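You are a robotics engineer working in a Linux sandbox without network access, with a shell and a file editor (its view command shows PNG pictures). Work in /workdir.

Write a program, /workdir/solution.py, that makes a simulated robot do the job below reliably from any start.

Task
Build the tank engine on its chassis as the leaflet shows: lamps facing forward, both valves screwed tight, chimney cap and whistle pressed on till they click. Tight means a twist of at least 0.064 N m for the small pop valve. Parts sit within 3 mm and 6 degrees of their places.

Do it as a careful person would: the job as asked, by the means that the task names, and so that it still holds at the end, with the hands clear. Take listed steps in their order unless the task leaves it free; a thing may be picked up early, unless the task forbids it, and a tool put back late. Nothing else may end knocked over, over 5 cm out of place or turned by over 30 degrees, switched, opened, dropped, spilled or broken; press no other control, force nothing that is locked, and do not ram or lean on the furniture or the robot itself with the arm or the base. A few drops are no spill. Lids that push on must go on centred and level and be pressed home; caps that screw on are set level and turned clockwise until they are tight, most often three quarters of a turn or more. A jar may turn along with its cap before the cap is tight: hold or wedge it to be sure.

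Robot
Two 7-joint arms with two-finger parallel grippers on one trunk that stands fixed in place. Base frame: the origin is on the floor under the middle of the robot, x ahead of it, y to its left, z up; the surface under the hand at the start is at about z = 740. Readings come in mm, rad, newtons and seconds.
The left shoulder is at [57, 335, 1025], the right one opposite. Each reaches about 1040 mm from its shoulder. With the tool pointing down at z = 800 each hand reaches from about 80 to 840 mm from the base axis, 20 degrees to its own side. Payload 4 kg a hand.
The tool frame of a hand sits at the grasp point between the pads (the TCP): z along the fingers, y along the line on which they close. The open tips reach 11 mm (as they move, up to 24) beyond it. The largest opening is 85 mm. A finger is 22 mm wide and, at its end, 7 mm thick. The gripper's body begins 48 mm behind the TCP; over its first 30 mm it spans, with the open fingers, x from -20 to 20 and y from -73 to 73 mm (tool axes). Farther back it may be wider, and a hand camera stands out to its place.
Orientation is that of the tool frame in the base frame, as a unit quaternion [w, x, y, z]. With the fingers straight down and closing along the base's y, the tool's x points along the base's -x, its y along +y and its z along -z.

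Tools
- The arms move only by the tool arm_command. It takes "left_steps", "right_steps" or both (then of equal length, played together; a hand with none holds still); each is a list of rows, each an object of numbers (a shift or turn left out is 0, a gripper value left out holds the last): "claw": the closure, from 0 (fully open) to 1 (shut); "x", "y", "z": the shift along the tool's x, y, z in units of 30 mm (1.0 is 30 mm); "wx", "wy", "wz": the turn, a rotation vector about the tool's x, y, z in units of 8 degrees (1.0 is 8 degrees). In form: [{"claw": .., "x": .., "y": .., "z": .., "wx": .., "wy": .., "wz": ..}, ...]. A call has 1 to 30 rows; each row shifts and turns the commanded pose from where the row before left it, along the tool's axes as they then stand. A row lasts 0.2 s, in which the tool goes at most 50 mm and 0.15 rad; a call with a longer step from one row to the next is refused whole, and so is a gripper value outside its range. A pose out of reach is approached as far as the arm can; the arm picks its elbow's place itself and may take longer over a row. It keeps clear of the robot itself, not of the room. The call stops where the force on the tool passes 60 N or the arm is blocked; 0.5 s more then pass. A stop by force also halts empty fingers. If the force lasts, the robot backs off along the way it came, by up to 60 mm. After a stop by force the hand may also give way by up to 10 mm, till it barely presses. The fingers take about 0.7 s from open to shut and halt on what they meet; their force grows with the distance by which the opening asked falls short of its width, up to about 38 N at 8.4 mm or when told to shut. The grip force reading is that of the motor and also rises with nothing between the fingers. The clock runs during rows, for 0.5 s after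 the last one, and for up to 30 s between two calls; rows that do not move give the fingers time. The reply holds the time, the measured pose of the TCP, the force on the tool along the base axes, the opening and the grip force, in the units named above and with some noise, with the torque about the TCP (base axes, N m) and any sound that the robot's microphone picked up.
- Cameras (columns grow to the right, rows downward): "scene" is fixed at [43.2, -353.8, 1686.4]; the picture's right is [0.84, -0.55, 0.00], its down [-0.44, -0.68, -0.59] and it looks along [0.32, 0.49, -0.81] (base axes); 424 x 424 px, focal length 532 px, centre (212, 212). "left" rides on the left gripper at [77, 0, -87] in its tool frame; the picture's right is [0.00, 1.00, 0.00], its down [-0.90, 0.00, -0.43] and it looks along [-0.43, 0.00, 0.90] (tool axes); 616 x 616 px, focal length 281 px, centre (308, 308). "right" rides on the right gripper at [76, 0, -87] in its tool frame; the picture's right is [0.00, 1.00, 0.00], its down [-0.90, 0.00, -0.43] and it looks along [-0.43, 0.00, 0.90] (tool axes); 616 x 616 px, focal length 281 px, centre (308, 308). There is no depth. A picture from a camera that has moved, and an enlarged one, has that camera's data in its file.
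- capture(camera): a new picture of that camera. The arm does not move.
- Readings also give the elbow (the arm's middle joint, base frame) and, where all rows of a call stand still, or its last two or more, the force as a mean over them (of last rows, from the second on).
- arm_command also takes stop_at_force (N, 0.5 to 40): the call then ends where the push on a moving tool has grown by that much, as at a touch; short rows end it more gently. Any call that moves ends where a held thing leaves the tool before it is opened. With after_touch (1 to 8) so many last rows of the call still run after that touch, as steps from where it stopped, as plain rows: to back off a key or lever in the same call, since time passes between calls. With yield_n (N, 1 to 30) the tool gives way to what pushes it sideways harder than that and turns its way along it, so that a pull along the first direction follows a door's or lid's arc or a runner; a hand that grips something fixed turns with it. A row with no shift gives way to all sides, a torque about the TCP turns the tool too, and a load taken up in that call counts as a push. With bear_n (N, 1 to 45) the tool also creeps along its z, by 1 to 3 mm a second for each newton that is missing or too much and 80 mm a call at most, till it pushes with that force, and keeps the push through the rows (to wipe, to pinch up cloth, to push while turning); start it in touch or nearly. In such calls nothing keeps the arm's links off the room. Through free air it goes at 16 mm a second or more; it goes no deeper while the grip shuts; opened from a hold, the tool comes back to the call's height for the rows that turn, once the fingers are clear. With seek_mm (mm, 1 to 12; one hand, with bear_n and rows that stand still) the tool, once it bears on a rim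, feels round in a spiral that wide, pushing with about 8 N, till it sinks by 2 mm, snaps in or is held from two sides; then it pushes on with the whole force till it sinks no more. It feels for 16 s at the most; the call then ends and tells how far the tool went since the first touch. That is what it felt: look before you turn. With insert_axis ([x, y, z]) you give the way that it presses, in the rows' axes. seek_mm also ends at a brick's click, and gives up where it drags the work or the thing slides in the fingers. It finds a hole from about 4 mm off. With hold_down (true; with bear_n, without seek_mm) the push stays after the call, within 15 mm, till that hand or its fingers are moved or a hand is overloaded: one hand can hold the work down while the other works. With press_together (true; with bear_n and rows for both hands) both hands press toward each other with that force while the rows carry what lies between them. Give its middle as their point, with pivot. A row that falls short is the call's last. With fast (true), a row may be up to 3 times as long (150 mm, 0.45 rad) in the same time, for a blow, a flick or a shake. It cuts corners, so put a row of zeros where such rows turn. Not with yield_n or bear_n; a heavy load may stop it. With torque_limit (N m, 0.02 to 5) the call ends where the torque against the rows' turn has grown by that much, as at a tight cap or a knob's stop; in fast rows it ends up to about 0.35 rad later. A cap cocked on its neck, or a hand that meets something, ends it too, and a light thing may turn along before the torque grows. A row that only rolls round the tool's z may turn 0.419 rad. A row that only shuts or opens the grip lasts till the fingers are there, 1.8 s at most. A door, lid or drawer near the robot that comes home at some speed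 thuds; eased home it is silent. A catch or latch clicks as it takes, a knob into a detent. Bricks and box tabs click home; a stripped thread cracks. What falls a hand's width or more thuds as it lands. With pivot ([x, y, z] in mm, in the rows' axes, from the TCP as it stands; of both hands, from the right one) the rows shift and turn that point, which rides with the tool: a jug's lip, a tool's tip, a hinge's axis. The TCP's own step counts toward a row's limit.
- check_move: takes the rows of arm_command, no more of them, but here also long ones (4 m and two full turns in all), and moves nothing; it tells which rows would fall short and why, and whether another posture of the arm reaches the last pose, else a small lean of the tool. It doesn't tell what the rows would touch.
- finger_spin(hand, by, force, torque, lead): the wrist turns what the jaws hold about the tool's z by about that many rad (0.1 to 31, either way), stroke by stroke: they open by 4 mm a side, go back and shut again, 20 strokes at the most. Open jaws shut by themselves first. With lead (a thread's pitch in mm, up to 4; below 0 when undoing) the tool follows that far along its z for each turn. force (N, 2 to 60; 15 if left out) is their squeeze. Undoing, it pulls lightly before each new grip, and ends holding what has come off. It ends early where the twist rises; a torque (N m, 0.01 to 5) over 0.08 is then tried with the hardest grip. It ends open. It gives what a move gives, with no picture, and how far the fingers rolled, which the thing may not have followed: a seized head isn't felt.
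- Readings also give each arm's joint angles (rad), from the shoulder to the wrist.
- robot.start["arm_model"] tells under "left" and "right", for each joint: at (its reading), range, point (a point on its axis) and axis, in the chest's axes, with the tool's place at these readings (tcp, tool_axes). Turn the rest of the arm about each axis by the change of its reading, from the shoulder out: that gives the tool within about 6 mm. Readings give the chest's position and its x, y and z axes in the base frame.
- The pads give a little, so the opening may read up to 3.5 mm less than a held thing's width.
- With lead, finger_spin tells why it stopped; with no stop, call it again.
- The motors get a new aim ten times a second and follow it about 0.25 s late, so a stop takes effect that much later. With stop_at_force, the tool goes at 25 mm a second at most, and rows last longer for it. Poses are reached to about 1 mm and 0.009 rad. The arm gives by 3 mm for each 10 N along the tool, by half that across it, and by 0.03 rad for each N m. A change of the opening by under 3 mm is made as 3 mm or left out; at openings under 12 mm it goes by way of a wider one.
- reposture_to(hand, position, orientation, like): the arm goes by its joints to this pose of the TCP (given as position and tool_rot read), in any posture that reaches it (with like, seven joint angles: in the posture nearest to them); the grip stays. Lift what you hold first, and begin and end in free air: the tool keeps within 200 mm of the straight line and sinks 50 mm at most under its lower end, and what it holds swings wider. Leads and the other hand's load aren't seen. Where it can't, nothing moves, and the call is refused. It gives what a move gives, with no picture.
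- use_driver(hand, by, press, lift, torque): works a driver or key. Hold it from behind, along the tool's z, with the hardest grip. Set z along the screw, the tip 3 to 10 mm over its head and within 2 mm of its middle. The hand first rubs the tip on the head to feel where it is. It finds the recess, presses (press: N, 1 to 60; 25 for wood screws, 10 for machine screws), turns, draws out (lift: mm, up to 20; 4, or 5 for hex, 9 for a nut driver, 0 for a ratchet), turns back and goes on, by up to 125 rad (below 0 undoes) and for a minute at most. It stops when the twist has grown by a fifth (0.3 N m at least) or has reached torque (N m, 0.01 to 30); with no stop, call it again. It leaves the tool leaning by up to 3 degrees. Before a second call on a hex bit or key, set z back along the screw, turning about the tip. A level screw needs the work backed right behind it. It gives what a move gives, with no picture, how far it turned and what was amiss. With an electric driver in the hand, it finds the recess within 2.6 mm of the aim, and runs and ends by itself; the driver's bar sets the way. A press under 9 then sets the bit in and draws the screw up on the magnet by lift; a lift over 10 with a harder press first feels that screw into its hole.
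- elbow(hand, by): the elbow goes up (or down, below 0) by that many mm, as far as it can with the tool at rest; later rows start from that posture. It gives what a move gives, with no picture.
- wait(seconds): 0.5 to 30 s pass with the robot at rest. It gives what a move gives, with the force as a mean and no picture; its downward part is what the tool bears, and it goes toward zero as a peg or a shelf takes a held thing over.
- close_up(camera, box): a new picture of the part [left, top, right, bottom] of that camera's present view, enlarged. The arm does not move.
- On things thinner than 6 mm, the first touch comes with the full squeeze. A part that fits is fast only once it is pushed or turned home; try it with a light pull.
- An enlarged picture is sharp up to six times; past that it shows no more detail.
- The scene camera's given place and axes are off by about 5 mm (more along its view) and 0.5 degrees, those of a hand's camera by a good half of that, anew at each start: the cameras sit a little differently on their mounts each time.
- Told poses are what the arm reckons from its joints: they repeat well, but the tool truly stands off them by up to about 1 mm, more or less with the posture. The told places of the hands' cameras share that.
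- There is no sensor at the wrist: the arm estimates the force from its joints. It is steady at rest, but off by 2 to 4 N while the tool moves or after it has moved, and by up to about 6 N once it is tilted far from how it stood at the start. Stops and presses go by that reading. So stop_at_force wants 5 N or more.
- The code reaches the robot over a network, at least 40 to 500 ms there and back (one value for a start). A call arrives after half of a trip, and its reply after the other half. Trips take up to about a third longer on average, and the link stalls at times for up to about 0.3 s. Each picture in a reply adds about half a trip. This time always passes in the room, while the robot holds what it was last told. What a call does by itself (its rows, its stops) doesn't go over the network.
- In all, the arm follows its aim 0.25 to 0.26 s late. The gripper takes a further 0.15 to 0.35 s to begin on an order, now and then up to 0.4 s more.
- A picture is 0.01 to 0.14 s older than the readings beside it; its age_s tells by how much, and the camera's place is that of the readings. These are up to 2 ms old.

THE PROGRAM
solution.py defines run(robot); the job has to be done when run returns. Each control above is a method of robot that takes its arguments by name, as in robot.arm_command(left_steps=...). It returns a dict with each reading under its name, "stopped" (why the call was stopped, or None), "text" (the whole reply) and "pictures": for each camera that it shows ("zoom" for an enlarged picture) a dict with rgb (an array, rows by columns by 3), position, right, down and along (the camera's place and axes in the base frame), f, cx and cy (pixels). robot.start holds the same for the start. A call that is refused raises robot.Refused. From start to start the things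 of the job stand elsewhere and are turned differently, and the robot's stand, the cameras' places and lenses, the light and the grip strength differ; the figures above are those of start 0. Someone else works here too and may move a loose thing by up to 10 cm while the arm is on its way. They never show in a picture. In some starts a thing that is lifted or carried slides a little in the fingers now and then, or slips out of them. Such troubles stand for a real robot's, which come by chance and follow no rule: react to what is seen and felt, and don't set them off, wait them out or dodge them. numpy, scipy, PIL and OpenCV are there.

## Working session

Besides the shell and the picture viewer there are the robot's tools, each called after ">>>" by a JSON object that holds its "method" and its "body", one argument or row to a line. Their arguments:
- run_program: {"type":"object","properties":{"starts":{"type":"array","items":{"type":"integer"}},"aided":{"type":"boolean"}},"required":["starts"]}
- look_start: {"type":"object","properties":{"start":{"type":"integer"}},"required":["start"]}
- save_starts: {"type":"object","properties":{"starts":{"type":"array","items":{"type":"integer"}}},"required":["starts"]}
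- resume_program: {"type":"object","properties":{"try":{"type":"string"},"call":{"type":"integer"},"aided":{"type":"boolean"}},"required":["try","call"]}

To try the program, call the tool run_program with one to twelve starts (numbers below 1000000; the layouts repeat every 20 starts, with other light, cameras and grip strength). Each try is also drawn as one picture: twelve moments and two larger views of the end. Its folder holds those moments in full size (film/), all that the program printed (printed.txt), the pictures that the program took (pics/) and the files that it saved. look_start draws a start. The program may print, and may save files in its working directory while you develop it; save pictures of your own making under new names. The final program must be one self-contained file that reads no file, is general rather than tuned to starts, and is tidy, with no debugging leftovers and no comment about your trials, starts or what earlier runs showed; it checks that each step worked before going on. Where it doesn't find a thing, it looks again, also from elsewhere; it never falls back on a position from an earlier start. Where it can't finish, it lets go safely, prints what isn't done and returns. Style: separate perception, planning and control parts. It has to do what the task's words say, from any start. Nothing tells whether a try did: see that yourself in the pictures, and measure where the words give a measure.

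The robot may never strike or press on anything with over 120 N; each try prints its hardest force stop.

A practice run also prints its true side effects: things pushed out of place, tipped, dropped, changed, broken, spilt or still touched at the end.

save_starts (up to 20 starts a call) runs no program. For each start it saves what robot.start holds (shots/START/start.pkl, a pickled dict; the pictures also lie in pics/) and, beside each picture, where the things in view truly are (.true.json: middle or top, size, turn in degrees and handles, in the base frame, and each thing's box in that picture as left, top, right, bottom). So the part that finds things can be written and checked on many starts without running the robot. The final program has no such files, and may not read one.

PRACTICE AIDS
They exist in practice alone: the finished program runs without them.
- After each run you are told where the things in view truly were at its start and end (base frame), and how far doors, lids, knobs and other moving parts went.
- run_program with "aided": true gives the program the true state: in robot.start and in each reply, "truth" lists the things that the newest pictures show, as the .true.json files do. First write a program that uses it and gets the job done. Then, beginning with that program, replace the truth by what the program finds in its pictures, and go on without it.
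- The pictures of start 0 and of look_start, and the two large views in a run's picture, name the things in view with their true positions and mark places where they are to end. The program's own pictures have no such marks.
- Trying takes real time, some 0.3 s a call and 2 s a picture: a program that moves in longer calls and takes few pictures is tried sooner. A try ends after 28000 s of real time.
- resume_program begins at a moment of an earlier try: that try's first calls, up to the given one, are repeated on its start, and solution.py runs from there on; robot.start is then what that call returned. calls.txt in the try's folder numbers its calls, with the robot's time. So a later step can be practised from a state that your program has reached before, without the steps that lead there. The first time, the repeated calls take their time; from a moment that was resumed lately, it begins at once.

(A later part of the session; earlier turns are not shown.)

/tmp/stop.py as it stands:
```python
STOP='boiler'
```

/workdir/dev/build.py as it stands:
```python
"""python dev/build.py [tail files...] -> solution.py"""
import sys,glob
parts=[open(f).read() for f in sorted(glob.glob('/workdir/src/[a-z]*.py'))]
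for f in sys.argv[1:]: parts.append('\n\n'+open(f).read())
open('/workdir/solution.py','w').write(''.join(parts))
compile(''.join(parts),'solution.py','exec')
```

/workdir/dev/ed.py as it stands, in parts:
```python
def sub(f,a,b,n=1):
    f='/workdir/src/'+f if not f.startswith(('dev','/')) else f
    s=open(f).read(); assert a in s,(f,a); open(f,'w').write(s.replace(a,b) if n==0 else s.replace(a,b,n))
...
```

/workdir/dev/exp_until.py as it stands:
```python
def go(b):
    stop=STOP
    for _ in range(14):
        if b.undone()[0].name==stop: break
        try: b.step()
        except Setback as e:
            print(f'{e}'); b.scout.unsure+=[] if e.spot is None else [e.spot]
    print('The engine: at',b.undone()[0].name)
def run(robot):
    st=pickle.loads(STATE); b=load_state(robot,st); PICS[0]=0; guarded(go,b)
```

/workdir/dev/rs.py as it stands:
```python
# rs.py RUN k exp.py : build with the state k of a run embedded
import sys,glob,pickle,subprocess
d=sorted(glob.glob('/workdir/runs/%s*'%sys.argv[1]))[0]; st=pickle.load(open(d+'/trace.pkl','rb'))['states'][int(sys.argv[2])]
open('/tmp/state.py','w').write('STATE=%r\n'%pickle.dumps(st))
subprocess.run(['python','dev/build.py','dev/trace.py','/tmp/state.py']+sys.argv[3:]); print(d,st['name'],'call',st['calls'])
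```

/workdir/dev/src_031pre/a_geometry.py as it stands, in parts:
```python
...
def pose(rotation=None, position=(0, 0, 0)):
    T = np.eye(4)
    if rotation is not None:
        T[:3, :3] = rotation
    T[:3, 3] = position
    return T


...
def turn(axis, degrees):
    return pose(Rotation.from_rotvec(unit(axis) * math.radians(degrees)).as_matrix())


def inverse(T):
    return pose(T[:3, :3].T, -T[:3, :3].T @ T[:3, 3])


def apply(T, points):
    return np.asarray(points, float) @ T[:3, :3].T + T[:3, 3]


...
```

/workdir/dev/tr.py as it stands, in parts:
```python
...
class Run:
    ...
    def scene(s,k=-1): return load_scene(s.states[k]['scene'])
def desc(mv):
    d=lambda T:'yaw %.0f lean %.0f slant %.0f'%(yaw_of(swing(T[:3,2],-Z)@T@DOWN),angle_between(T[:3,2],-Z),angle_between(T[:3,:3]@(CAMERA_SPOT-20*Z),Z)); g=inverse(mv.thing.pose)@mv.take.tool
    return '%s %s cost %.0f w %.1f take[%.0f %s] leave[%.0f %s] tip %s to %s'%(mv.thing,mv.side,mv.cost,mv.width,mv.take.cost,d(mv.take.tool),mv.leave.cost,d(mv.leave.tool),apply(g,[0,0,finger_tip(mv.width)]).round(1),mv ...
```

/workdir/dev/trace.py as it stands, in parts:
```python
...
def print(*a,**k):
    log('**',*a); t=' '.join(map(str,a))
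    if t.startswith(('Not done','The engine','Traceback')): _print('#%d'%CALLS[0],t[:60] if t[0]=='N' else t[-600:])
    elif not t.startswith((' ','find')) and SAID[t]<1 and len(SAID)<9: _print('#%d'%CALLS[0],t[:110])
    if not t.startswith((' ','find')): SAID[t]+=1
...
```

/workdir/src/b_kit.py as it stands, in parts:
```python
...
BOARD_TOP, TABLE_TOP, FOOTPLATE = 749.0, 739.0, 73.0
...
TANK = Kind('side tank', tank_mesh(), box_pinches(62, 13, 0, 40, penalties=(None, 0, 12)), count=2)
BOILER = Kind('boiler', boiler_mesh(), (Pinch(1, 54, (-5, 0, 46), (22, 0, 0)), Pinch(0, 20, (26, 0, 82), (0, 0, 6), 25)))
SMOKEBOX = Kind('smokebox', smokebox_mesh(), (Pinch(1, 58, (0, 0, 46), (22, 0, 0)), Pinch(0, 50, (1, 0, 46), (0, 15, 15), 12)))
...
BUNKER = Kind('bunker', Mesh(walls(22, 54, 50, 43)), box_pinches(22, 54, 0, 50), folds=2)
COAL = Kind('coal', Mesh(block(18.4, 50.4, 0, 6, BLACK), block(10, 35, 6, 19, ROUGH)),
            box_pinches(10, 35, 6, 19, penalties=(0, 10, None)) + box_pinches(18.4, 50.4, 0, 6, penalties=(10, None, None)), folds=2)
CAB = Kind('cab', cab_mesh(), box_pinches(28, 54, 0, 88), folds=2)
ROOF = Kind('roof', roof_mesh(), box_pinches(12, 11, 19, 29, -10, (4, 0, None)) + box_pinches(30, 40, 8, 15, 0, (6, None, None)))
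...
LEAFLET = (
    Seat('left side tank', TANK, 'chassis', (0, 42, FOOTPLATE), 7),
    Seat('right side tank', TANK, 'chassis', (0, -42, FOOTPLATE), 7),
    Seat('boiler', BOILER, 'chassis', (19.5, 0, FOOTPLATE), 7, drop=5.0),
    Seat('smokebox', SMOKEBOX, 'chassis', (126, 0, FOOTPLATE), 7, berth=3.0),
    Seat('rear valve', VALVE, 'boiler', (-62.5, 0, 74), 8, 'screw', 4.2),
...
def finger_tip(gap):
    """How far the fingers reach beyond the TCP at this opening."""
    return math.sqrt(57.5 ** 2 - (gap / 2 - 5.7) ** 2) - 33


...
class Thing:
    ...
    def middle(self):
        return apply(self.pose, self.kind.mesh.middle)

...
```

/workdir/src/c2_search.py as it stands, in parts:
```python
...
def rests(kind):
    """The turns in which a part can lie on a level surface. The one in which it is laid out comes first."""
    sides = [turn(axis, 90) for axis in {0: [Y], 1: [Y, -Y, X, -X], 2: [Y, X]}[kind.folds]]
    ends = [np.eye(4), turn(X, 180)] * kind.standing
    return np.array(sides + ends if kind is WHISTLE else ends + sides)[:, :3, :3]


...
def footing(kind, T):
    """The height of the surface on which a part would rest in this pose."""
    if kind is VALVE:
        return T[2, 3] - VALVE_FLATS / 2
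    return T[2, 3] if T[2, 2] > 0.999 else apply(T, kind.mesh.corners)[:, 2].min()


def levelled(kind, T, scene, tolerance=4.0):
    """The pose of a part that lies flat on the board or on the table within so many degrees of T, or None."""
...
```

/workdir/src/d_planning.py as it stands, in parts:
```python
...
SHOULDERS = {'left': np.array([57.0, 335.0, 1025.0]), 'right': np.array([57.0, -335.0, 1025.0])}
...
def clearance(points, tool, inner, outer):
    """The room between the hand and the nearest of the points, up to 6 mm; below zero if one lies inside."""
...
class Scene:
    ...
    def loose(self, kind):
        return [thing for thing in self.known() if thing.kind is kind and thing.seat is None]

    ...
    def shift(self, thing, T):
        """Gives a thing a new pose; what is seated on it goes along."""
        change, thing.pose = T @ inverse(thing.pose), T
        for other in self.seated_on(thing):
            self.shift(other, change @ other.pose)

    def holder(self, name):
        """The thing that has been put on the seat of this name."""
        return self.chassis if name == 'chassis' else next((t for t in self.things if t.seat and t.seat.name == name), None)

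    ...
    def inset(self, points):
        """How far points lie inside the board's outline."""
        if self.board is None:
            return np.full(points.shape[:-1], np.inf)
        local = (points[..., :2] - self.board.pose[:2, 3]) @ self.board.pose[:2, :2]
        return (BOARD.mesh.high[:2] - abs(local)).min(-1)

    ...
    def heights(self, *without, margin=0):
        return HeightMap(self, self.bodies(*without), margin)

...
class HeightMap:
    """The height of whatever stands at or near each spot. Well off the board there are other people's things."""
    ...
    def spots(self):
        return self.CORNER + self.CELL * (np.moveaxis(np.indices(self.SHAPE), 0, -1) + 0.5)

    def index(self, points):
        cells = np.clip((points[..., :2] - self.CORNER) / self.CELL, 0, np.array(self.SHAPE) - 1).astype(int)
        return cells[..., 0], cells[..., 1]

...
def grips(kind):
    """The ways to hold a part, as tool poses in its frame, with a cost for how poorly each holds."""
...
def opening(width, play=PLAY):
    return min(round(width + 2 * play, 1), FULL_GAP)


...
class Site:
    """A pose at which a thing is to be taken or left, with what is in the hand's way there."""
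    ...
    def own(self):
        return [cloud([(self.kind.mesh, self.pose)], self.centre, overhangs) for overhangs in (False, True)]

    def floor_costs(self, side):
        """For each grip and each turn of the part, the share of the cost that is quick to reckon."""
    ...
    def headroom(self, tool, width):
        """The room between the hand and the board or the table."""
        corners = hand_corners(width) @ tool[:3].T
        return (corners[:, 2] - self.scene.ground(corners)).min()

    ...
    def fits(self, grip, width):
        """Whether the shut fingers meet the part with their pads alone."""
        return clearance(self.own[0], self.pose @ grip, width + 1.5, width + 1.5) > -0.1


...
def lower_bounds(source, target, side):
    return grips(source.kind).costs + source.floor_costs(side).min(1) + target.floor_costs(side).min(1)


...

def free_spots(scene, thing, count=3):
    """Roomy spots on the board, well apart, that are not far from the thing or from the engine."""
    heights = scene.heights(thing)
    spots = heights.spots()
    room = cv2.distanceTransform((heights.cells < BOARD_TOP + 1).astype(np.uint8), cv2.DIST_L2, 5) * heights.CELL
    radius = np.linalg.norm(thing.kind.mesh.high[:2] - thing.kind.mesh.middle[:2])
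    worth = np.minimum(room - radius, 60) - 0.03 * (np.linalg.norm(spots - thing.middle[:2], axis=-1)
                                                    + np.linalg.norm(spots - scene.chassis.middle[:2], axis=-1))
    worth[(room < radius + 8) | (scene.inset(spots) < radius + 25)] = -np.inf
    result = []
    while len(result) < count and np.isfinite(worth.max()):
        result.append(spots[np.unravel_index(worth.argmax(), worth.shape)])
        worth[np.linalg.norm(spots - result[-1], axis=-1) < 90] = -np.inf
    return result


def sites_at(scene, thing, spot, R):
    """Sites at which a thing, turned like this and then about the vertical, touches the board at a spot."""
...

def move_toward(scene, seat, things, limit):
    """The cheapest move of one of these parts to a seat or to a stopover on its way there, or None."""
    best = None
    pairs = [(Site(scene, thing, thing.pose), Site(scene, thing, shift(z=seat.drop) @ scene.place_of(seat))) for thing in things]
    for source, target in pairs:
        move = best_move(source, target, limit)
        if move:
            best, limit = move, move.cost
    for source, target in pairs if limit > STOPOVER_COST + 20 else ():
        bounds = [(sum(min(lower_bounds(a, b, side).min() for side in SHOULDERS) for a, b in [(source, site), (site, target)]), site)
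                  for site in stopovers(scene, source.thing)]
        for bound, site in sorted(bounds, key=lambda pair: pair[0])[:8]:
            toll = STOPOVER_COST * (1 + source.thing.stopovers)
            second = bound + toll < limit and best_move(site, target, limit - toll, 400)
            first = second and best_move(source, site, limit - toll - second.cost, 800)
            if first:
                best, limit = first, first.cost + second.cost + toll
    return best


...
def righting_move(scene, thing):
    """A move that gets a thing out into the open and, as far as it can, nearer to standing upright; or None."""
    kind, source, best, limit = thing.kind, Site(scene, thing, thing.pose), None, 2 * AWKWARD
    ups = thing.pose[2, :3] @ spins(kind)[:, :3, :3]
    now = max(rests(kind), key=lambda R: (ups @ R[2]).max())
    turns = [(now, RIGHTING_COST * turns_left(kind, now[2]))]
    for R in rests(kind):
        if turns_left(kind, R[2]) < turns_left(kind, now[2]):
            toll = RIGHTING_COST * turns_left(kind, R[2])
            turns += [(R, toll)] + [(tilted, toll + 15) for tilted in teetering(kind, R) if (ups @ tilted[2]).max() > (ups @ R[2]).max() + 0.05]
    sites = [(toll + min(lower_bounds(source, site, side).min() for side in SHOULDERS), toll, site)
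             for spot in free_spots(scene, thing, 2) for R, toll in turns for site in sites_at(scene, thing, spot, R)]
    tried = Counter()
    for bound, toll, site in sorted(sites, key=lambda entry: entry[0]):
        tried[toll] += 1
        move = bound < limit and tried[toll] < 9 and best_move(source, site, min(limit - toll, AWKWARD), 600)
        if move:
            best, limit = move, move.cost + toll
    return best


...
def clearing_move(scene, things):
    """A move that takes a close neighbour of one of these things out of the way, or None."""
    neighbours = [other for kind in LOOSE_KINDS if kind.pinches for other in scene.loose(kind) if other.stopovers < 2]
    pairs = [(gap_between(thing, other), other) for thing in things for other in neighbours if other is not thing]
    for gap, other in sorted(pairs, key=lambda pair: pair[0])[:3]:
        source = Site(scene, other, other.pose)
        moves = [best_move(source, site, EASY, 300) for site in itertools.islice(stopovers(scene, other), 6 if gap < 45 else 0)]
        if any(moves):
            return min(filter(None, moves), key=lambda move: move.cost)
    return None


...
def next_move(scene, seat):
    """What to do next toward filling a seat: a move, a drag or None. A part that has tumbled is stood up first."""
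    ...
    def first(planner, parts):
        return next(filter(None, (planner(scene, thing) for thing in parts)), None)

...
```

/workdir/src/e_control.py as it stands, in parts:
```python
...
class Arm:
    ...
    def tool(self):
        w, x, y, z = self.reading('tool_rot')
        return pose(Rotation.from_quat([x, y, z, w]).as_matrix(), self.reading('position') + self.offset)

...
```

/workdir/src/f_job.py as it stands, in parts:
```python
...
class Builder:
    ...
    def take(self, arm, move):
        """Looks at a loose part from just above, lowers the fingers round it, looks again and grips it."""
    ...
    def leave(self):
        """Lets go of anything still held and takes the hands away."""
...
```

View /workdir/view/a.png

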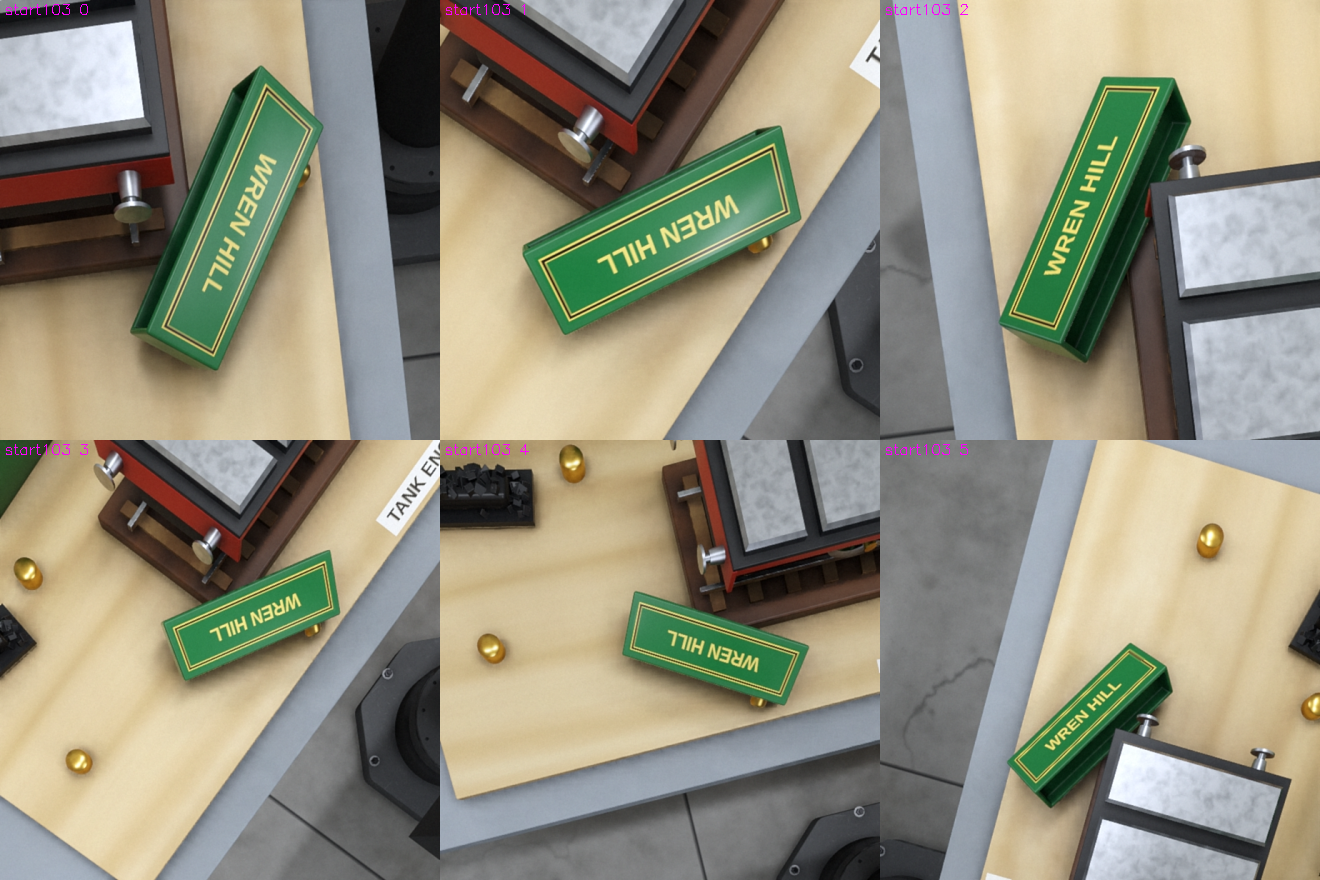

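```bash
cd /workdir && cat dev/tr.py; cat > /tmp/t7.py <<'EOF'
exec(open('/workdir/dev/tr.py').read())
r=Run('032_start103'); sc=r.scene(2); t=sc.loose(TANK)[0]; print(t.pose)
src=Site(sc,t,t.pose); o=grips(TANK)
for side in SHOULDERS:
    fl=src.floor_costs(side); n=Counter(); ok=[]
    for i in np.flatnonzero(np.isfinite(fl.min(1))):
        g,w=o.poses[i],o.widths[i]; tool=t.pose@g
        a=src.headroom(tool,w)>0.9; b=clearance(src.others,tool,w,opening(w,2.5))>0.7; c=clearance(src.own[1],tool,*[opening(w,4)]*2)>0.7; d=src.fits(g,w)
        n[w,a,b,c,d]+=1
        if a and b and c and d: ok.append((o.costs[i]+fl[i].min(),apply(g,[0,0,finger_tip(w)]),g[:3,2]))
    print(side,sorted(n.items())); print(sorted(ok,key=lambda x:x[0])[:5])
EOF
python /tmp/t7.py
```

```text
exec(open('/workdir/dev/lib.py').read())
KINDS={k.name:k for k in LOOSE_KINDS+(CHASSIS,BOARD,CARD)}
def load_scene(d,s=None):
    s=s or Scene(); seats={x.name:x for x in LEAFLET}
    s.things=[Thing(KINDS[n],T,seats.get(x),*(r[:3]+[0]+r[3:] if len(r)==4 else r)) for n,T,x,*r in d['things']]; s.board=None if d['board'] is None else Thing(BOARD,d['board'])
    s.chassis=next((t for t in s.things if t.kind is CHASSIS),None); s.refused=list(d['refused']); return s
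class Run:
    def __init__(s,name):
        s.dir=name if os.path.isdir(name) else sorted(glob.glob('/workdir/runs/%s*'%name))[0]; s.__dict__.update(pickle.load(open(s.dir+'/trace.pkl','rb')))
        s.files=sorted(glob.glob(s.dir+'/pics/*.png'),key=lambda f:int(os.path.basename(f).split('_')[0])); s.files=s.files[len(s.files)-len(s.views):]; s.tints={'left':[],'right':[]}
        for st in s.states[-1:]: s.tints={k:list(a[5]) for k,a in st['arms'].items()}
    def view(s,i,mount=None):
        d=s.views[i]; p=load(s.files[i]); p['position']=p['position']+d.get('offset',0); v=View(p,d['mount'] if mount is None else mount,[(finger_mesh(round(d['gap'])),d['tool'])],s.tints[d['side']]); v.side=d['side']; v.tool=d['tool']; v.call=i; return v
    def find(s,k):
        f=s.finds[k]; return load_scene(f['scene']),[s.view(i,m) for i,m in zip(f['views'],f['mounts'])],[KINDS[n] for n in f['wanted']],f['zone'],f['tumbled']
    def show(s,k,size=400,crop=1.5,j=0,**kw):
        l=s.log[k]; return draw(s.view(l['views'][j]),[(KINDS[l['name']].mesh,l['pose'])],crop=crop,size=size,others=[(KINDS[n].mesh,T) for n,T in l['others']],**kw)
    def scene(s,k=-1): return load_scene(s.states[k]['scene'])
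def desc(mv):
    d=lambda T:'yaw %.0f lean %.0f slant %.0f'%(yaw_of(swing(T[:3,2],-Z)@T@DOWN),angle_between(T[:3,2],-Z),angle_between(T[:3,:3]@(CAMERA_SPOT-20*Z),Z)); g=inverse(mv.thing.pose)@mv.take.tool
    return '%s %s cost %.0f w %.1f take[%.0f %s] leave[%.0f %s] tip %s to %s'%(mv.thing,mv.side,mv.cost,mv.width,mv.take.cost,d(mv.take.tool),mv.leave.cost,d(mv.leave.tool),apply(g,[0,0,finger_tip(mv.width)]).round(1),mv.target.centre.round())
[[ -0.51  -0.4   -0.76 403.59]
 [ -0.86   0.24   0.45 422.14]
 [ -0.     0.88  -0.47 778.66]
 [  0.     0.     0.     1.  ]]
left [((np.float64(26.0), np.True_, False, False, True), 96), ((np.float64(26.0), np.True_, False, True, True), 322), ((np.float64(40.0), np.True_, False, False, False), 57), ((np.float64(40.0), np.True_, False, False, True), 77), ((np.float64(40.0), np.True_, False, True, True), 263), ((np.float64(40.0), np.True_, True, False, False), 31), ((np.float64(40.0), np.True_, True, False, True), 62), ((np.float64(40.0), np.True_, True, True, True), 606)]
[(np.float64(27.901210125681217), array([-10.28,   7.78,  20.  ]), array([ 0.26, -0.97,  0.  ])), (np.float64(29.827885407751438), array([-10.54,   8.74,  20.  ]), array([ 0.26, -0.97,  0.  ])), (np.float64(30.40480599804958), array([-17.93,   5.73,  20.  ]), array([ 0.26, -0.97,  0.  ])), (np.float64(31.630535743521975), array([-18.45,   7.67,  20.  ]), array([ 0.26, -0.97,  0.  ])), (np.float64(32.054541573602464), array([-10.28,   7.78,  20.  ]), array([ 0.26, -0.97,  0.  ]))]
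right [((np.float64(26.0), np.True_, False, True, True), 10), ((np.float64(40.0), np.True_, False, False, False), 27), ((np.float64(40.0), np.True_, False, False, True), 30), ((np.float64(40.0), np.True_, False, True, True), 128), ((np.float64(40.0), np.True_, True, False, False), 42), ((np.float64(40.0), np.True_, True, False, True), 25), ((np.float64(40.0), np.True_, True, True, True), 282)]
[(np.float64(29.246905273508528), array([-0.38,  9.21, 20.  ]), array([-0.71, -0.71,  0.  ])), (np.float64(30.391842763900243), array([ 1.39, 10.98, 20.  ]), array([-0.71, -0.71,  0.  ])), (np.float64(33.3630990569889), array([ 9.07,  9.07, 20.  ]), array([-0.71, -0.71,  0.  ])), (np.float64(33.74679862558098), array([-6.29, 12.89, 20.  ]), array([-0.71, -0.71,  0.  ])), (np.float64(34.61084822896307), array([10.84, 10.84, 20.  ]), array([-0.71, -0.71,  0.  ]))]
```

```bash
cd /workdir && cat > /tmp/t8.py <<'EOF'
exec(open('/workdir/dev/tr.py').read())
r=Run('032_start103'); sc=r.scene(2); t=sc.loose(TANK)[0]
print(free_spots(sc,t))
h=sc.heights(t); room=cv2.distanceTransform((h.cells<BOARD_TOP+1).astype(np.uint8),cv2.DIST_L2,5)*4; ins=sc.inset(h.spots())
print([ (m,room[ins>m].max()) for m in (25,45,65,88)])
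im=np.clip((h.cells-730)*2.5,0,255).astype(np.uint8)[110:250,170:400]; cv2.imwrite('view/a.png',cv2.resize(im[::-1,::-1],None,fx=5,fy=5,interpolation=0))
for name in ['028_start%d'%k for k in (21,22,23,24,50,54,55,56)]:
    sc=Run(name).scene(0); print(name,[(t.kind.name,len(free_spots(sc,t))) for t in sc.things if t.kind in (TANK,BOILER,CAB,BUNKER,ROOF,COAL,SMOKEBOX)])
EOF
python /tmp/t8.py
```

```text
[]
[(25, np.float32(93.47598)), (45, np.float32(79.175186)), (65, np.float32(70.30079)), (88, np.float32(68.0))]
028_start21 [('cab', 0), ('bunker', 0), ('roof', 0), ('smokebox', 1), ('side tank', 0), ('side tank', 0), ('coal', 0), ('boiler', 0)]
028_start22 [('cab', 0), ('boiler', 0), ('bunker', 0), ('roof', 0), ('smokebox', 2), ('side tank', 0), ('side tank', 0), ('coal', 1)]
028_start23 [('boiler', 0), ('bunker', 0), ('roof', 0), ('smokebox', 2), ('side tank', 0), ('side tank', 0), ('coal', 0), ('cab', 0)]
028_start24 [('boiler', 0), ('bunker', 0), ('roof', 0), ('smokebox', 1), ('side tank', 0), ('side tank', 0), ('coal', 0), ('cab', 0)]
028_start50 [('cab', 0), ('boiler', 0), ('bunker', 0), ('roof', 0), ('smokebox', 2), ('side tank', 0), ('side tank', 0), ('coal', 0)]
028_start54 [('cab', 0), ('boiler', 0), ('bunker', 0), ('roof', 0), ('smokebox', 1), ('side tank', 0), ('side tank', 0), ('coal', 0)]
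028_start55 [('cab', 0), ('boiler', 0), ('bunker', 0), ('roof', 0), ('smokebox', 1), ('side tank', 0), ('side tank', 0), ('coal', 0)]
028_start56 [('boiler', 0), ('bunker', 0), ('roof', 0), ('smokebox', 1), ('side tank', 0), ('side tank', 0), ('coal', 0), ('cab', 0)]
```

View /workdir/view/a.png

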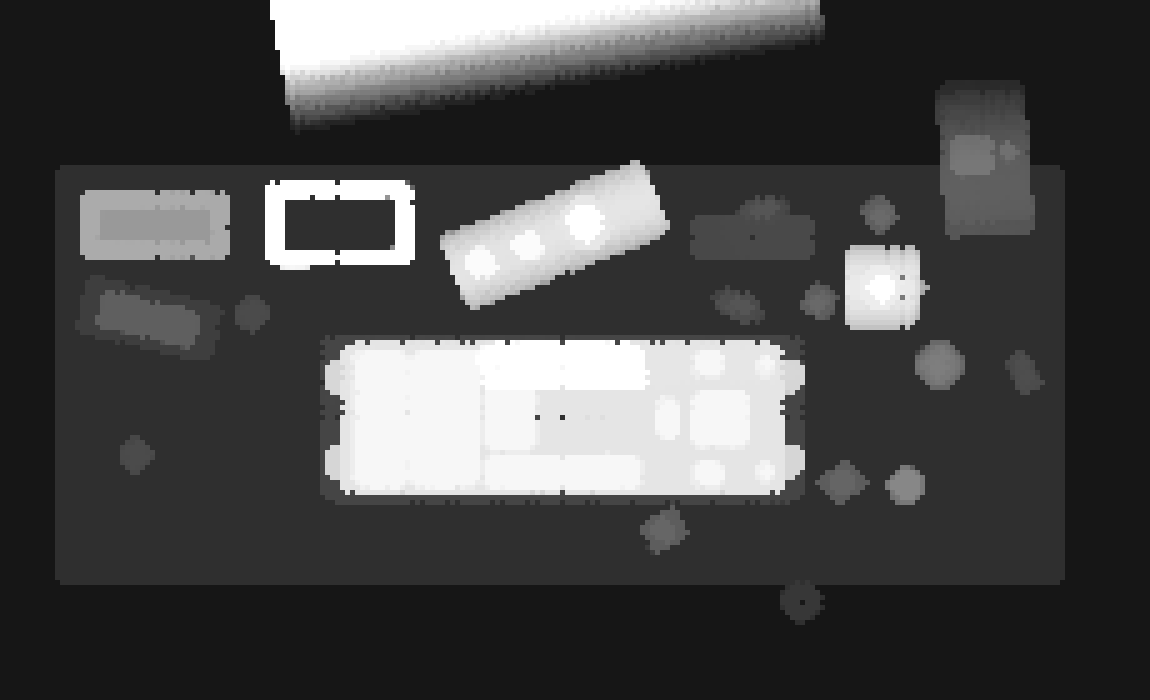

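```bash
cd /workdir && cat dev/ed.py; grep -n "free_spots\|sites_at" -r src dev/*.py | cut -c1-150; cp -r src dev/src_032; python - <<'EOF'
exec(open('dev/ed.py').read())
s=open('src/d_planning.py').read()
a=s.index('def free_spots'); b=s.index('def move_toward')
s=s[:a]+'''class Floor:
    """The room on the board for setting a thing down."""

    def __init__(self, scene, thing):
        self.scene, self.thing, heights = scene, thing, scene.heights(thing)
        room = cv2.distanceTransform((heights.cells < BOARD_TOP + 1).astype(np.uint8), cv2.DIST_L2, 5) * heights.CELL
        inset = scene.inset(heights.spots())
        window = np.ix_((inset > -8).any(1), (inset > -8).any(0))
        self.spots = heights.spots()[window]
        self.ease = np.where((room > 8) & (inset > 8), np.minimum(room, 60) + np.minimum(inset, 25), -1e3)[window]
        self.detour = sum(np.linalg.norm(self.spots - other.middle[:2], axis=-1) for other in (thing, scene.chassis))

    def best_spots(self, T, count):
        """For the thing in this pose over the origin: the roomiest spots, well apart and not far out of its way, with their worth."""
        outline = np.round(apply(T, self.thing.kind.mesh.corners)[:, 1::-1] / HeightMap.CELL).astype(np.int32)
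        half, found = abs(outline).max(), []
        footprint = cv2.fillConvexPoly(np.zeros((2 * half + 1,) * 2, np.uint8), cv2.convexHull(outline + half), 1)
        worth = cv2.erode(self.ease, footprint) - 0.03 * self.detour
        while len(found) < count and worth.max() > -500:
            found.append((worth.max(), self.spots[np.unravel_index(worth.argmax(), worth.shape)]))
            worth[np.linalg.norm(self.spots - found[-1][1], axis=-1) < 90] = -1e3
        return found

    def sites(self, R, count):
        """Sites for the thing turned like this and then about the vertical, the roomiest first."""
        kind = self.thing.kind
        T = pose(R, -R @ kind.mesh.middle)
        T[2, 3] -= footing(kind, T)
        span = 360 if R[2, 2] < 0.999 else 360 // kind.folds if kind.folds else 1
        poses = [(worth, shift(*spot, BOARD_TOP) @ turn(Z, yaw) @ T) for yaw in range(0, span, 45)
                 for worth, spot in self.best_spots(turn(Z, yaw) @ T, count)]
        return [Site(self.scene, self.thing, U) for _, U in sorted(poses, key=lambda pair: -pair[0])]


def stopovers(scene, thing):
    """Sites at which a thing could be set down on its way: upright, or lying as it does or on another side."""
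    floor, upright = Floor(scene, thing), thing.kind.standing and thing.pose[2, 2] > 0.8
    return [site for R in ([np.eye(3)] if upright else rests(thing.kind)) if R[2, 2] > -0.5 for site in floor.sites(R, 3)]


'''+s[b:]
open('src/d_planning.py','w').write(s)
sub('d_planning.py','''    sites = [(toll + min(lower_bounds(source, site, side).min() for side in SHOULDERS), toll, site)
             for spot in free_spots(scene, thing, 2) for R, toll in turns for site in sites_at(scene, thing, spot, R)]
    tried = Counter()
''','''    floor, tried = Floor(scene, thing), Counter()
    sites = [(toll + min(lower_bounds(source, site, side).min() for side in SHOULDERS), toll, site)
             for R, toll in turns for site in floor.sites(R, 2)]
''')
sub('d_planning.py','itertools.islice(stopovers(scene, other), 6 if gap < 45 else 0)]','stopovers(scene, other)[:6 if gap < 45 else 0]]')
EOF
python dev/build.py dev/trace.py; cat dev/righting.py; cat > /tmp/t9.py <<'EOF'
exec(open('/workdir/dev/tr.py').read())
import time
for name,k in (('032_start103',2),('029_start102',3)):
    r=Run(name); sc=r.scene(k); t=sc.loose(TANK)[0]; print(t.pose)
    for n in range(4):
        t0=time.time(); mv=next_move(sc,[s for s in LEAFLET if not sc.holder(s.name)][0])
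        if not mv or isinstance(mv,Drag): print(mv and 'drag'); break
        print(desc(mv),mv.target.pose[2,:3],'%.1f'%(time.time()-t0)); T=mv.leave.tool@inverse(mv.take.tool)@mv.thing.pose
        if T[2,3]>810: break
        mv.thing.pose=levelled(mv.thing.kind,T,sc,40); mv.thing.stopovers+=1
        if mv.thing.pose is None: break
EOF
python /tmp/t9.py
```

```text
def sub(f,a,b,n=1):
    f='/workdir/src/'+f if not f.startswith(('dev','/')) else f
    s=open(f).read(); assert a in s,(f,a); open(f,'w').write(s.replace(a,b) if n==0 else s.replace(a,b,n))
def between(f,a,b,new):
    f='/workdir/src/'+f if not f.startswith(('dev','/')) else f
    s=open(f).read(); i=s.index(a); j=s.index(b,i+1) if b else len(s); open(f,'w').write(s[:i]+new+s[j:])
src/d_planning.py:488:def free_spots(scene, thing, count=3):
src/d_planning.py:504:def sites_at(scene, thing, spot, R):
src/d_planning.py:517:    return [site for spot in free_spots(scene, thing) for R in turns for site in sites_at(scene, thing, spot, R)]
src/d_planning.py:564:             for spot in free_spots(scene, thing, 2) for R, toll in turns for site in sites_at(scene, thing, spot, R)]
dev/lab.py:13:        ms=[m for spot in free_spots(b.scene,thing,2) for s in sites_at(b.scene,thing,spot,rests(thing.kind)[0])[::2] for m in [best_mov
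exec(open('/workdir/dev/tr.py').read())
r=Run('028_start24')
def nm(R):
    u=R[2]; i=abs(u).argmax(); return ('+' if u[i]>0 else '-')+'xyz'[i]+('(%.0f)'%np.degrees(np.arccos(abs(u[i]))) if abs(u[i])<.999 else '')
done=set(); rnd=np.random.default_rng(1)
for k,st in enumerate(r.states):
    seat=[s for s in LEAFLET if s.name==st['name']][0]
    if seat.kind in done or (sys.argv[1:] and seat.kind.name not in sys.argv[1:]): continue
    done.add(seat.kind); sc=r.scene(k); th=sc.loose(seat.kind)[0]; kind=th.kind
    sc.things=[t for t in sc.things if t.seat or t is sc.chassis or t is th]
    for R in rests(kind)[1:]:
        out=[]; t0=time.time()
        for y in rnd.uniform(0,360,3):
            T=pose(R,-R@kind.mesh.middle); T[2,3]-=footing(kind,T); th.pose=shift(470,-100,749)@turn(Z,y)@T
            m=righting_move(sc,th); out.append('%s %.0f w%.0f'%(nm(m.target.pose[:3,:3]),m.cost,m.width) if m else '-')
        print('%-12s up=%s:'%(kind.name,nm(R)),', '.join(out),'(%.0fs)'%(time.time()-t0),flush=True)
[[ -0.51  -0.4   -0.76 403.59]
 [ -0.86   0.24   0.45 422.14]
 [ -0.     0.88  -0.47 778.66]
 [  0.     0.     0.     1.  ]]
side tank[386. 433. 768.] left cost 81 w 40.0 take[6 yaw -125 lean 31 slant 56] leave[24 yaw 97 lean 80 slant 59] tip [-65.3  -0.8  20. ] to [462. 562. 808.] [-0.66  0.    0.75] 12.8
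[[ -0.05  -0.     1.   449.29]
 [ -1.    -0.    -0.05 387.76]
 [  0.    -1.    -0.   762.21]
 [  0.     0.     0.     1.  ]]
side tank[473. 387. 762.] left cost 86 w 40.0 take[19 yaw -93 lean 15 slant 51] leave[21 yaw 45 lean 68 slant 32] tip [-59.1  -6.5  20. ] to [490. -58. 812.] [-0.99 -0.13  0.  ] 12.2
```

```bash
cd /workdir && python dev/rs.py 029_start103 3 /tmp/stop.py dev/exp_until.py
```

```text
/workdir/runs/029_start103 right side tank call 154
```

>>> {"method": "resume_program", "body": {
  "try": "029_start103",
  "call": 154,
  "aided": true
}}

```text
start 103: the program ran to its end; ended at 389 s after 73 calls; force stops 0; side effects: none; picture: runs/033_start103/film.png
truly, at the start (base frame, mm): engine chassis middle [465.0, 250.0, 789.0], turned -90.0 degrees; side tank middle [418.0, 550.0, 772.0], turned -90.0 degrees; filler lid middle [549.0, 497.0, 755.0], turned -134.0 degrees; small sandbox middle [376.0, 169.0, 759.0], turned -63.0 degrees; engine headlamp middle [558.0, 45.0, 758.0], turned -23.0 degrees; side tank middle [478.0, 550.0, 772.0], turned -90.0 degrees; filler lid middle [360.0, 484.0, 755.0], turned -147.0 degrees; small sandbox middle [414.0, 26.0, 759.0], turned 124.0 degrees; engine headlamp middle [628.0, -4.0, 758.0], turned 27.0 degrees; smokebox middle [570.0, -4.0, 792.0], turned -90.0 degrees; engine boiler middle [612.0, 256.0, 795.0], turned -69.0 degrees; chimney middle [412.0, -25.0, 767.0], turned 170.0 degrees; brass dome cover middle [508.0, -51.0, 763.0], turned -26.0 degrees; coal bunker middle [620.0, 575.0, 774.0], turned 0.0 degrees; coal load middle [545.0, 580.0, 758.0], turned 167.0 degrees; engine cab middle [621.0, 428.0, 793.0], turned 0.0 degrees
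truly, at the end (base frame, mm): engine chassis middle [465.0, 250.0, 789.0], turned -90.0 degrees; side tank middle [423.0, 250.0, 845.0], turned -90.0 degrees; filler lid middle [549.0, 497.0, 755.0], turned -134.0 degrees; small sandbox middle [376.0, 169.0, 759.0], turned -63.0 degrees; side tank middle [507.0, 250.0, 845.0], turned -90.0 degrees; filler lid middle [436.0, 591.0, 755.0], turned -128.0 degrees; small sandbox middle [414.0, 26.0, 759.0], turned 124.0 degrees; smokebox middle [570.0, -4.0, 792.0], turned -90.0 degrees; engine boiler middle [612.0, 256.0, 795.0], turned -69.0 degrees; chimney middle [412.0, -25.0, 767.0], turned 170.0 degrees; brass dome cover middle [508.0, -51.0, 763.0], turned -26.0 degrees; coal bunker middle [620.0, 575.0, 774.0], turned 0.0 degrees; coal load middle [545.0, 580.0, 758.0], turned 167.0 degrees; engine cab middle [621.0, 428.0, 793.0], turned 0.0 degrees; copper chimney cap middle [319.0, 59.0, 746.0], turned 158.0 degrees; small pop valve middle [632.0, 89.0, 756.0], turned -173.0 degrees
#227 The engine: at boiler
```

```bash
cd /workdir; cut -c1-230 runs/033_start103/trace.txt | grep -v '^   #\|scrutiny\|tilted_fit' | head -70
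```

```text
== [0] right side tank  call 154
  READ side tank [385.9 432.8 767.5] yaw -121 up [-0.00 0.87 -0.49] s0.58 g0.79 M0.96 FLIP from [0.0 0.9 0.5]
  plan side tank left cost 83 w 40.0 take[8 p4.0 yaw -125 lean 33] leave[24 p4.0 yaw 97 lean 80] tip [-65.3 -0.8 20.0] to [462 562 808] 7.8s
  fine side tank s0.78 g0.82 m1.19
  read side tank [403.0 421.4 779.2] yaw -121 tilt 119 s0.78 g0.82 m1.19 
  fit[30] confirm side tank [3] at [403.0 421.3 779.2] d [0.0 -0.1 -0.1] [-0.1 0.0 -0.1] sup 0.77 n323 
  fine side tank s0.72 g0.90 m1.17
  fit[32] confirm side tank [4] at [401.7 420.6 779.5] d [0.0 -0.0 -0.0] [0.0 0.1 -0.0] sup 0.66 n253 
  fit[33] fitted side tank [5] at [455.9 546.0 805.1] d [4.1 -4.8 0.5] [-2.4 -2.7 -4.0] sup 0.35 n292 
  fit[34] fitted side tank [5] at [457.4 542.7 805.7] d [5.6 -8.1 1.1] [-4.3 -4.2 -6.4] sup 0.37 n342 
  fit[35] fitted side tank [5] at [453.6 549.7 803.3] d [13.5 -12.5 -1.5] [-7.4 -6.7 -11.1] sup 0.34 n248 
  fit[36] fitted side tank [5] at [458.1 540.6 806.2] d [-3.0 3.1 -0.9] [0.9 1.5 2.4] sup 0.61 n340 
  fit[37] fitted side tank [5] at [458.9 543.6 802.0] d [7.1 -7.2 3.4] [-2.4 -4.6 -5.5] sup 0.24 n332 
  fit[38] fitted side tank [5] at [443.1 559.6 801.2] d [3.0 -2.6 2.4] [-0.3 -1.8 -2.1] sup 0.26 n239 
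  fit[39] fitted side tank [5] at [460.1 540.4 803.5] d [-1.0 2.9 2.5] [2.1 0.1 3.0] sup 0.36 n329 
  READ side tank [436.6 538.3 772.4] yaw 44 up [-0.00 -0.00 1.00] s0.59 g0.94 M0.95 
find[0] views [6, 8] of 1 NOT [] leads [] 5s
== [1] right side tank  call 195
  READ side tank [436.7 538.4 772.8] yaw 44 up [-0.00 0.00 1.00] s0.58 g0.90 M0.97 
  plan side tank left cost 2 w 26.0 take[0 p4.0 yaw -136 lean 0] leave[1 p4.0 yaw 90 lean 0] tip [-0.0 0.0 25.0] to [423 250 845] 0.1s
  fine side tank s0.73 g0.92 m1.19
  read side tank [436.7 538.8 748.7] yaw 44 tilt 0 s0.79 g0.92 m1.25 
  fit[82] confirm side tank [12] at [436.6 538.8 748.5] d [-0.0 -0.0 -0.2] [-0.0 -0.0 -0.0] sup 0.57 n295 
  fine side tank s0.78 g0.94 m1.25
  fit[83] confirm side tank [13] at [436.6 538.8 748.9] d [-0.0 -0.0 0.0] [-0.1 0.1 -0.0] sup 0.68 n290 
  fit[84] fitted side tank [14] at [422.9 249.5 858.4] d [-0.4 -0.2 0.0] [0.1 -0.1 -0.0] sup 0.65 n266 
  fit[85] seen_place chassis [14] at [464.8 250.2 749.1] d [-0.1 0.2 0.1] [0.0 -0.0 -0.0] sup 0.69 n38 
**   PUT right side tank [-0.  0.  0.]
  fit[87] measure side tank [15] at [423.2 250.1 821.0] d [0.6 0.0 -1.0] [-0.0 -0.3 0.3] sup 0.76 n295 
  pres astray side tank 1.25
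** The engine: at boiler
cpu 25
```

```bash
cd /workdir && cp -r src dev/src_033; python dev/rs.py 029_start102 3 /tmp/stop.py dev/exp_until.py
```

```text
/workdir/runs/029_start102 left side tank call 204
```

>>> {"method": "resume_program", "body": {
  "try": "029_start102",
  "call": 204,
  "aided": true
}}

```text
start 102: the program ran to its end; ended at 1164 s after 328 calls; force stops 0; side effects: none; picture: runs/034_start102/film.png
truly, at the start (base frame, mm): engine chassis middle [365.0, 200.0, 789.0], turned -90.0 degrees; side tank middle [318.0, 500.0, 772.0], turned -90.0 degrees; filler lid middle [270.0, 525.0, 755.0], turned -128.0 degrees; small sandbox middle [279.0, -38.0, 759.0], turned -168.0 degrees; engine headlamp middle [261.0, 6.0, 758.0], turned 10.0 degrees; side tank middle [409.0, 418.0, 772.0], turned -4.0 degrees; filler lid middle [277.0, 482.0, 755.0], turned 75.0 degrees; small sandbox middle [336.0, -114.0, 759.0], turned -101.0 degrees; engine headlamp middle [392.0, -101.0, 758.0], turned -95.0 degrees; smokebox middle [398.0, -36.0, 792.0], turned -117.0 degrees; engine boiler middle [505.0, 206.0, 795.0], turned -90.0 degrees; chimney middle [263.0, 88.0, 767.0], turned 130.0 degrees; brass dome cover middle [539.0, -122.0, 763.0], turned 146.0 degrees; coal bunker middle [529.0, 517.0, 774.0], turned -154.0 degrees; coal load middle [442.0, 512.0, 758.0], turned 0.0 degrees; engine cab middle [521.0, 378.0, 793.0], turned 0.0 degrees
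truly, at the end (base frame, mm): engine chassis middle [365.0, 200.0, 789.0], turned -90.0 degrees; side tank middle [323.0, 201.0, 845.0], turned -90.0 degrees; filler lid middle [270.0, 525.0, 755.0], turned -128.0 degrees; small sandbox middle [279.0, -38.0, 759.0], turned -168.0 degrees; engine headlamp middle [261.0, 6.0, 758.0], turned 10.0 degrees; side tank middle [407.0, 200.0, 845.0], turned -90.0 degrees; filler lid middle [277.0, 482.0, 755.0], turned 75.0 degrees; small sandbox middle [336.0, -114.0, 759.0], turned -101.0 degrees; engine headlamp middle [392.0, -101.0, 758.0], turned -95.0 degrees; smokebox middle [398.0, -36.0, 792.0], turned -117.0 degrees; engine boiler middle [505.0, 206.0, 795.0], turned -90.0 degrees; chimney middle [263.0, 88.0, 767.0], turned 130.0 degrees; brass dome cover middle [539.0, -122.0, 763.0], turned 146.0 degrees; coal bunker middle [529.0, 517.0, 774.0], turned -154.0 degrees; coal load middle [442.0, 512.0, 758.0], turned 0.0 degrees; engine cab middle [523.0, 378.0, 793.0], turned 1.0 degrees
#393 the side tank slipped out of the fingers
#531 The engine: at boiler
```

```bash
cd /workdir; cut -c1-230 runs/034_start102/trace.txt | grep -v '^   #\|scrutiny\|tilted_fit\|fitted' | head -70
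```

```text
== [0] left side tank  call 204
  READ side tank [473.9 387.0 762.7] yaw 87 up [0.00 1.00 0.00] s0.48 g0.47 M0.58 FLIP from [-0.0 -1.0 0.0]
   refused reposture_to was refused: it found no way there; nothing moved {'hand': 'right', 'position': [370.4017702845069, 217.23270895118634, 1049.5946606242721], 'orientation': [-0.02444526797539888, 0.844094783078926, 0.466977
  READ side tank [313.6 444.6 768.9] yaw -80 up [0.11 0.99 0.02] s0.43 g0.63 M0.93 
  plan side tank left cost 97 w 40.0 take[19 p4.0 yaw -93 lean 15] leave[32 p4.0 yaw 90 lean 75] tip [59.1 6.5 20.0] to [502 -50 811] 15.6s
  fine side tank s0.76 g0.59 m1.05
  read side tank [450.5 387.9 762.0] yaw 87 tilt 90 s0.76 g0.59 m1.05 
  fit[44] confirm side tank [6] at [450.5 387.6 761.6] d [0.0 -0.2 -0.3] [-0.0 -0.1 0.0] sup 0.70 n348 
  fine side tank s0.72 g0.77 m1.11
  fit[45] confirm side tank [7] at [450.6 387.1 761.5] d [0.0 -0.3 -0.3] [-0.1 -0.1 0.0] sup 0.67 n344 
== [1] left side tank  call 253
  READ side tank [502.2 -49.5 811.6] yaw 180 up [-1.00 -0.00 0.00] s0.49 g0.83 M0.86 FLIP from [1.0 0.0 0.0]
  plan side tank left cost 49 w 40.0 take[4 p4.0 yaw -86 lean 21] leave[31 p4.0 yaw 90 lean 68] tip [2.8 -10.5 20.0] to [350 542 812] 11.9s
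  fine side tank s0.68 g0.77 m1.06
  read side tank [337.9 445.7 767.4] yaw -80 tilt 89 s0.68 g0.77 m1.06 
  fit[78] confirm side tank [12] at [337.9 445.8 767.5] d [0.0 0.1 0.1] [0.0 -0.2 0.0] sup 0.66 n351 
  fine side tank s0.70 g0.77 m1.08
  fit[80] confirm side tank [13] at [338.1 445.6 767.1] d [-0.0 0.1 0.1] [0.0 -0.1 0.0] sup 0.67 n352 
  READ cab [522.4 378.1 794.0] yaw -1 up [0.00 0.00 1.00] s0.44 g0.82 M0.94 
  READ side tank [349.8 590.9 762.5] yaw -89 up [-0.00 -1.00 0.00] s0.53 g0.74 M0.97 
find[0] views [15, 17] of 2 NOT [] leads [] 8s
== [2] left side tank  call 297
  READ side tank [349.5 590.9 762.8] yaw -89 up [-0.00 -1.00 0.00] s0.56 g0.72 M0.91 
  plan side tank left cost 12 w 26.0 take[7 p4.0 yaw 180 lean 30] leave[3 p4.0 yaw 180 lean 18] tip [11.3 0.0 35.1] to [338 430 808] 1.0s
  fine side tank s0.82 g0.83 m1.23
  read side tank [525.5 -48.9 810.5] yaw -179 tilt 90 s0.82 g0.83 m1.23 
  fit[164] confirm side tank [21] at [525.5 -48.9 810.2] d [-0.0 0.0 -0.3] [0.0 0.0 0.1] sup 0.72 n342 
  fine side tank s0.83 g0.81 m1.23
  fit[165] confirm side tank [22] at [525.4 -48.9 810.2] d [-0.0 -0.1 -0.2] [-0.0 0.0 -0.0] sup 0.69 n277 
  READ side tank [373.5 429.9 773.5] yaw 180 up [0.00 0.00 1.00] s0.40 g0.89 M0.85 
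find[1] views [24, 26] of 1 NOT [] leads [] 6s
== [3] left side tank  call 343
  READ side tank [373.9 429.8 772.5] yaw 180 up [0.00 0.00 1.00] s0.51 g0.88 M0.93 
  plan side tank left cost 16 w 26.0 take[10 p4.0 yaw 180 lean 0] leave[4 p4.0 yaw -90 lean 0] tip [-0.0 0.0 33.0] to [406 200 845] 0.3s
  fine side tank s0.74 g0.94 m1.22
  read side tank [373.1 429.6 748.8] yaw 180 tilt 0 s0.80 g0.94 m1.27 
  fit[218] confirm side tank [30] at [373.0 429.6 748.6] d [-0.0 0.0 -0.1] [0.0 0.1 -0.0] sup 0.59 n292 
  fine side tank s0.83 g0.94 m1.30
  fit[219] confirm side tank [31] at [373.0 429.6 748.8] d [-0.0 -0.0 -0.0] [-0.0 0.1 -0.0] sup 0.72 n292 
  fit[221] seen_place chassis [32] at [364.6 199.8 749.0] d [1.1 -0.6 0.0] [-0.0 -0.0 -0.0] sup 0.68 n174 
**   PUT left side tank [0.3 0.1 0.3]
  fit[223] measure side tank [33] at [407.0 199.2 821.3] d [0.1 -0.6 -0.6] [-0.0 0.0 -0.1] sup 0.69 n292 
  pres astray side tank 1.17
== [4] right side tank  call 380
  plan side tank left cost 53 w 40.0 take[3 p4.0 yaw -89 lean 15] leave[35 p4.0 yaw 90 lean 75] tip [1.5 5.6 20.0] to [350 446 811] 3.6s
  fine side tank s0.72 g0.75 m1.09
  read side tank [325.8 590.4 761.8] yaw -89 tilt 90 s0.72 g0.75 m1.09 
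  fit[224] confirm side tank [34] at [325.8 590.2 761.5] d [0.0 -0.1 -0.3] [-0.1 0.0 -0.0] sup 0.66 n350 
  fine side tank s0.71 g0.82 m1.12
  fit[225] confirm side tank [35] at [325.7 589.9 761.5] d [0.0 -0.1 -0.2] [-0.1 -0.0 0.0] sup 0.66 n355 
** the side tank slipped out of the fingers
  READ side tank [349.1 590.6 762.9] yaw -88 up [-0.00 -1.00 -0.00] s0.46 g0.80 M0.89 
find[2] views [36, 38] of 1 NOT [] leads [] 9s
== [5] right side tank  call 403
  READ side tank [349.5 590.2 762.3] yaw -88 up [-0.00 -1.00 0.00] s0.54 g0.58 M0.83 
  plan side tank left cost 54 w 40.0 take[4 p4.0 yaw -88 lean 15] leave[35 p4.0 yaw 90 lean 75] tip [1.5 5.6 20.0] to [350 446 811] 2.8s
  fine side tank s0.70 g0.73 m1.06
  read side tank [325.2 589.3 761.7] yaw -88 tilt 90 s0.70 g0.73 m1.06 
  fit[282] confirm side tank [42] at [325.2 589.1 761.4] d [0.0 -0.2 -0.3] [-0.1 -0.0 -0.0] sup 0.65 n349 
  fine side tank s0.71 g0.84 m1.13
  fit[283] confirm side tank [43] at [325.5 589.0 761.5] d [0.0 -0.1 -0.2] [-0.1 -0.0 -0.0] sup 0.66 n356 
== [6] right side tank  call 434
  READ side tank [350.4 446.2 810.8] yaw -180 up [-1.00 0.00 -0.00] s0.46 g0.80 M0.95 
  plan side tank left cost 55 w 26.0 take[16 p4.0 yaw 0 lean 0] leave[10 p4.0 yaw 45 lean 48] tip [-35.0 0.0 23.1] to [486 -82 808] 1.7s
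  fine side tank s0.80 g0.98 m1.29
  read side tank [373.1 446.2 810.8] yaw -179 tilt 90 s0.80 g0.98 m1.29 
  fit[302] confirm side tank [48] at [373.2 446.2 810.6] d [0.0 0.0 -0.1] [0.0 -0.1 0.0] sup 0.69 n270 
  fine side tank s0.82 g0.93 m1.29
  fit[303] confirm side tank [49] at [373.1 446.2 810.9] d [0.0 0.0 -0.0] [0.0 -0.0 0.1] sup 0.74 n258 
  fit[307] doubt smokebox [51, 52, 53] at [396.7 -37.2 748.8] d [-0.2 -0.6 -0.6] [0.1 0.2 -0.2] sup 0.34 n904 
```

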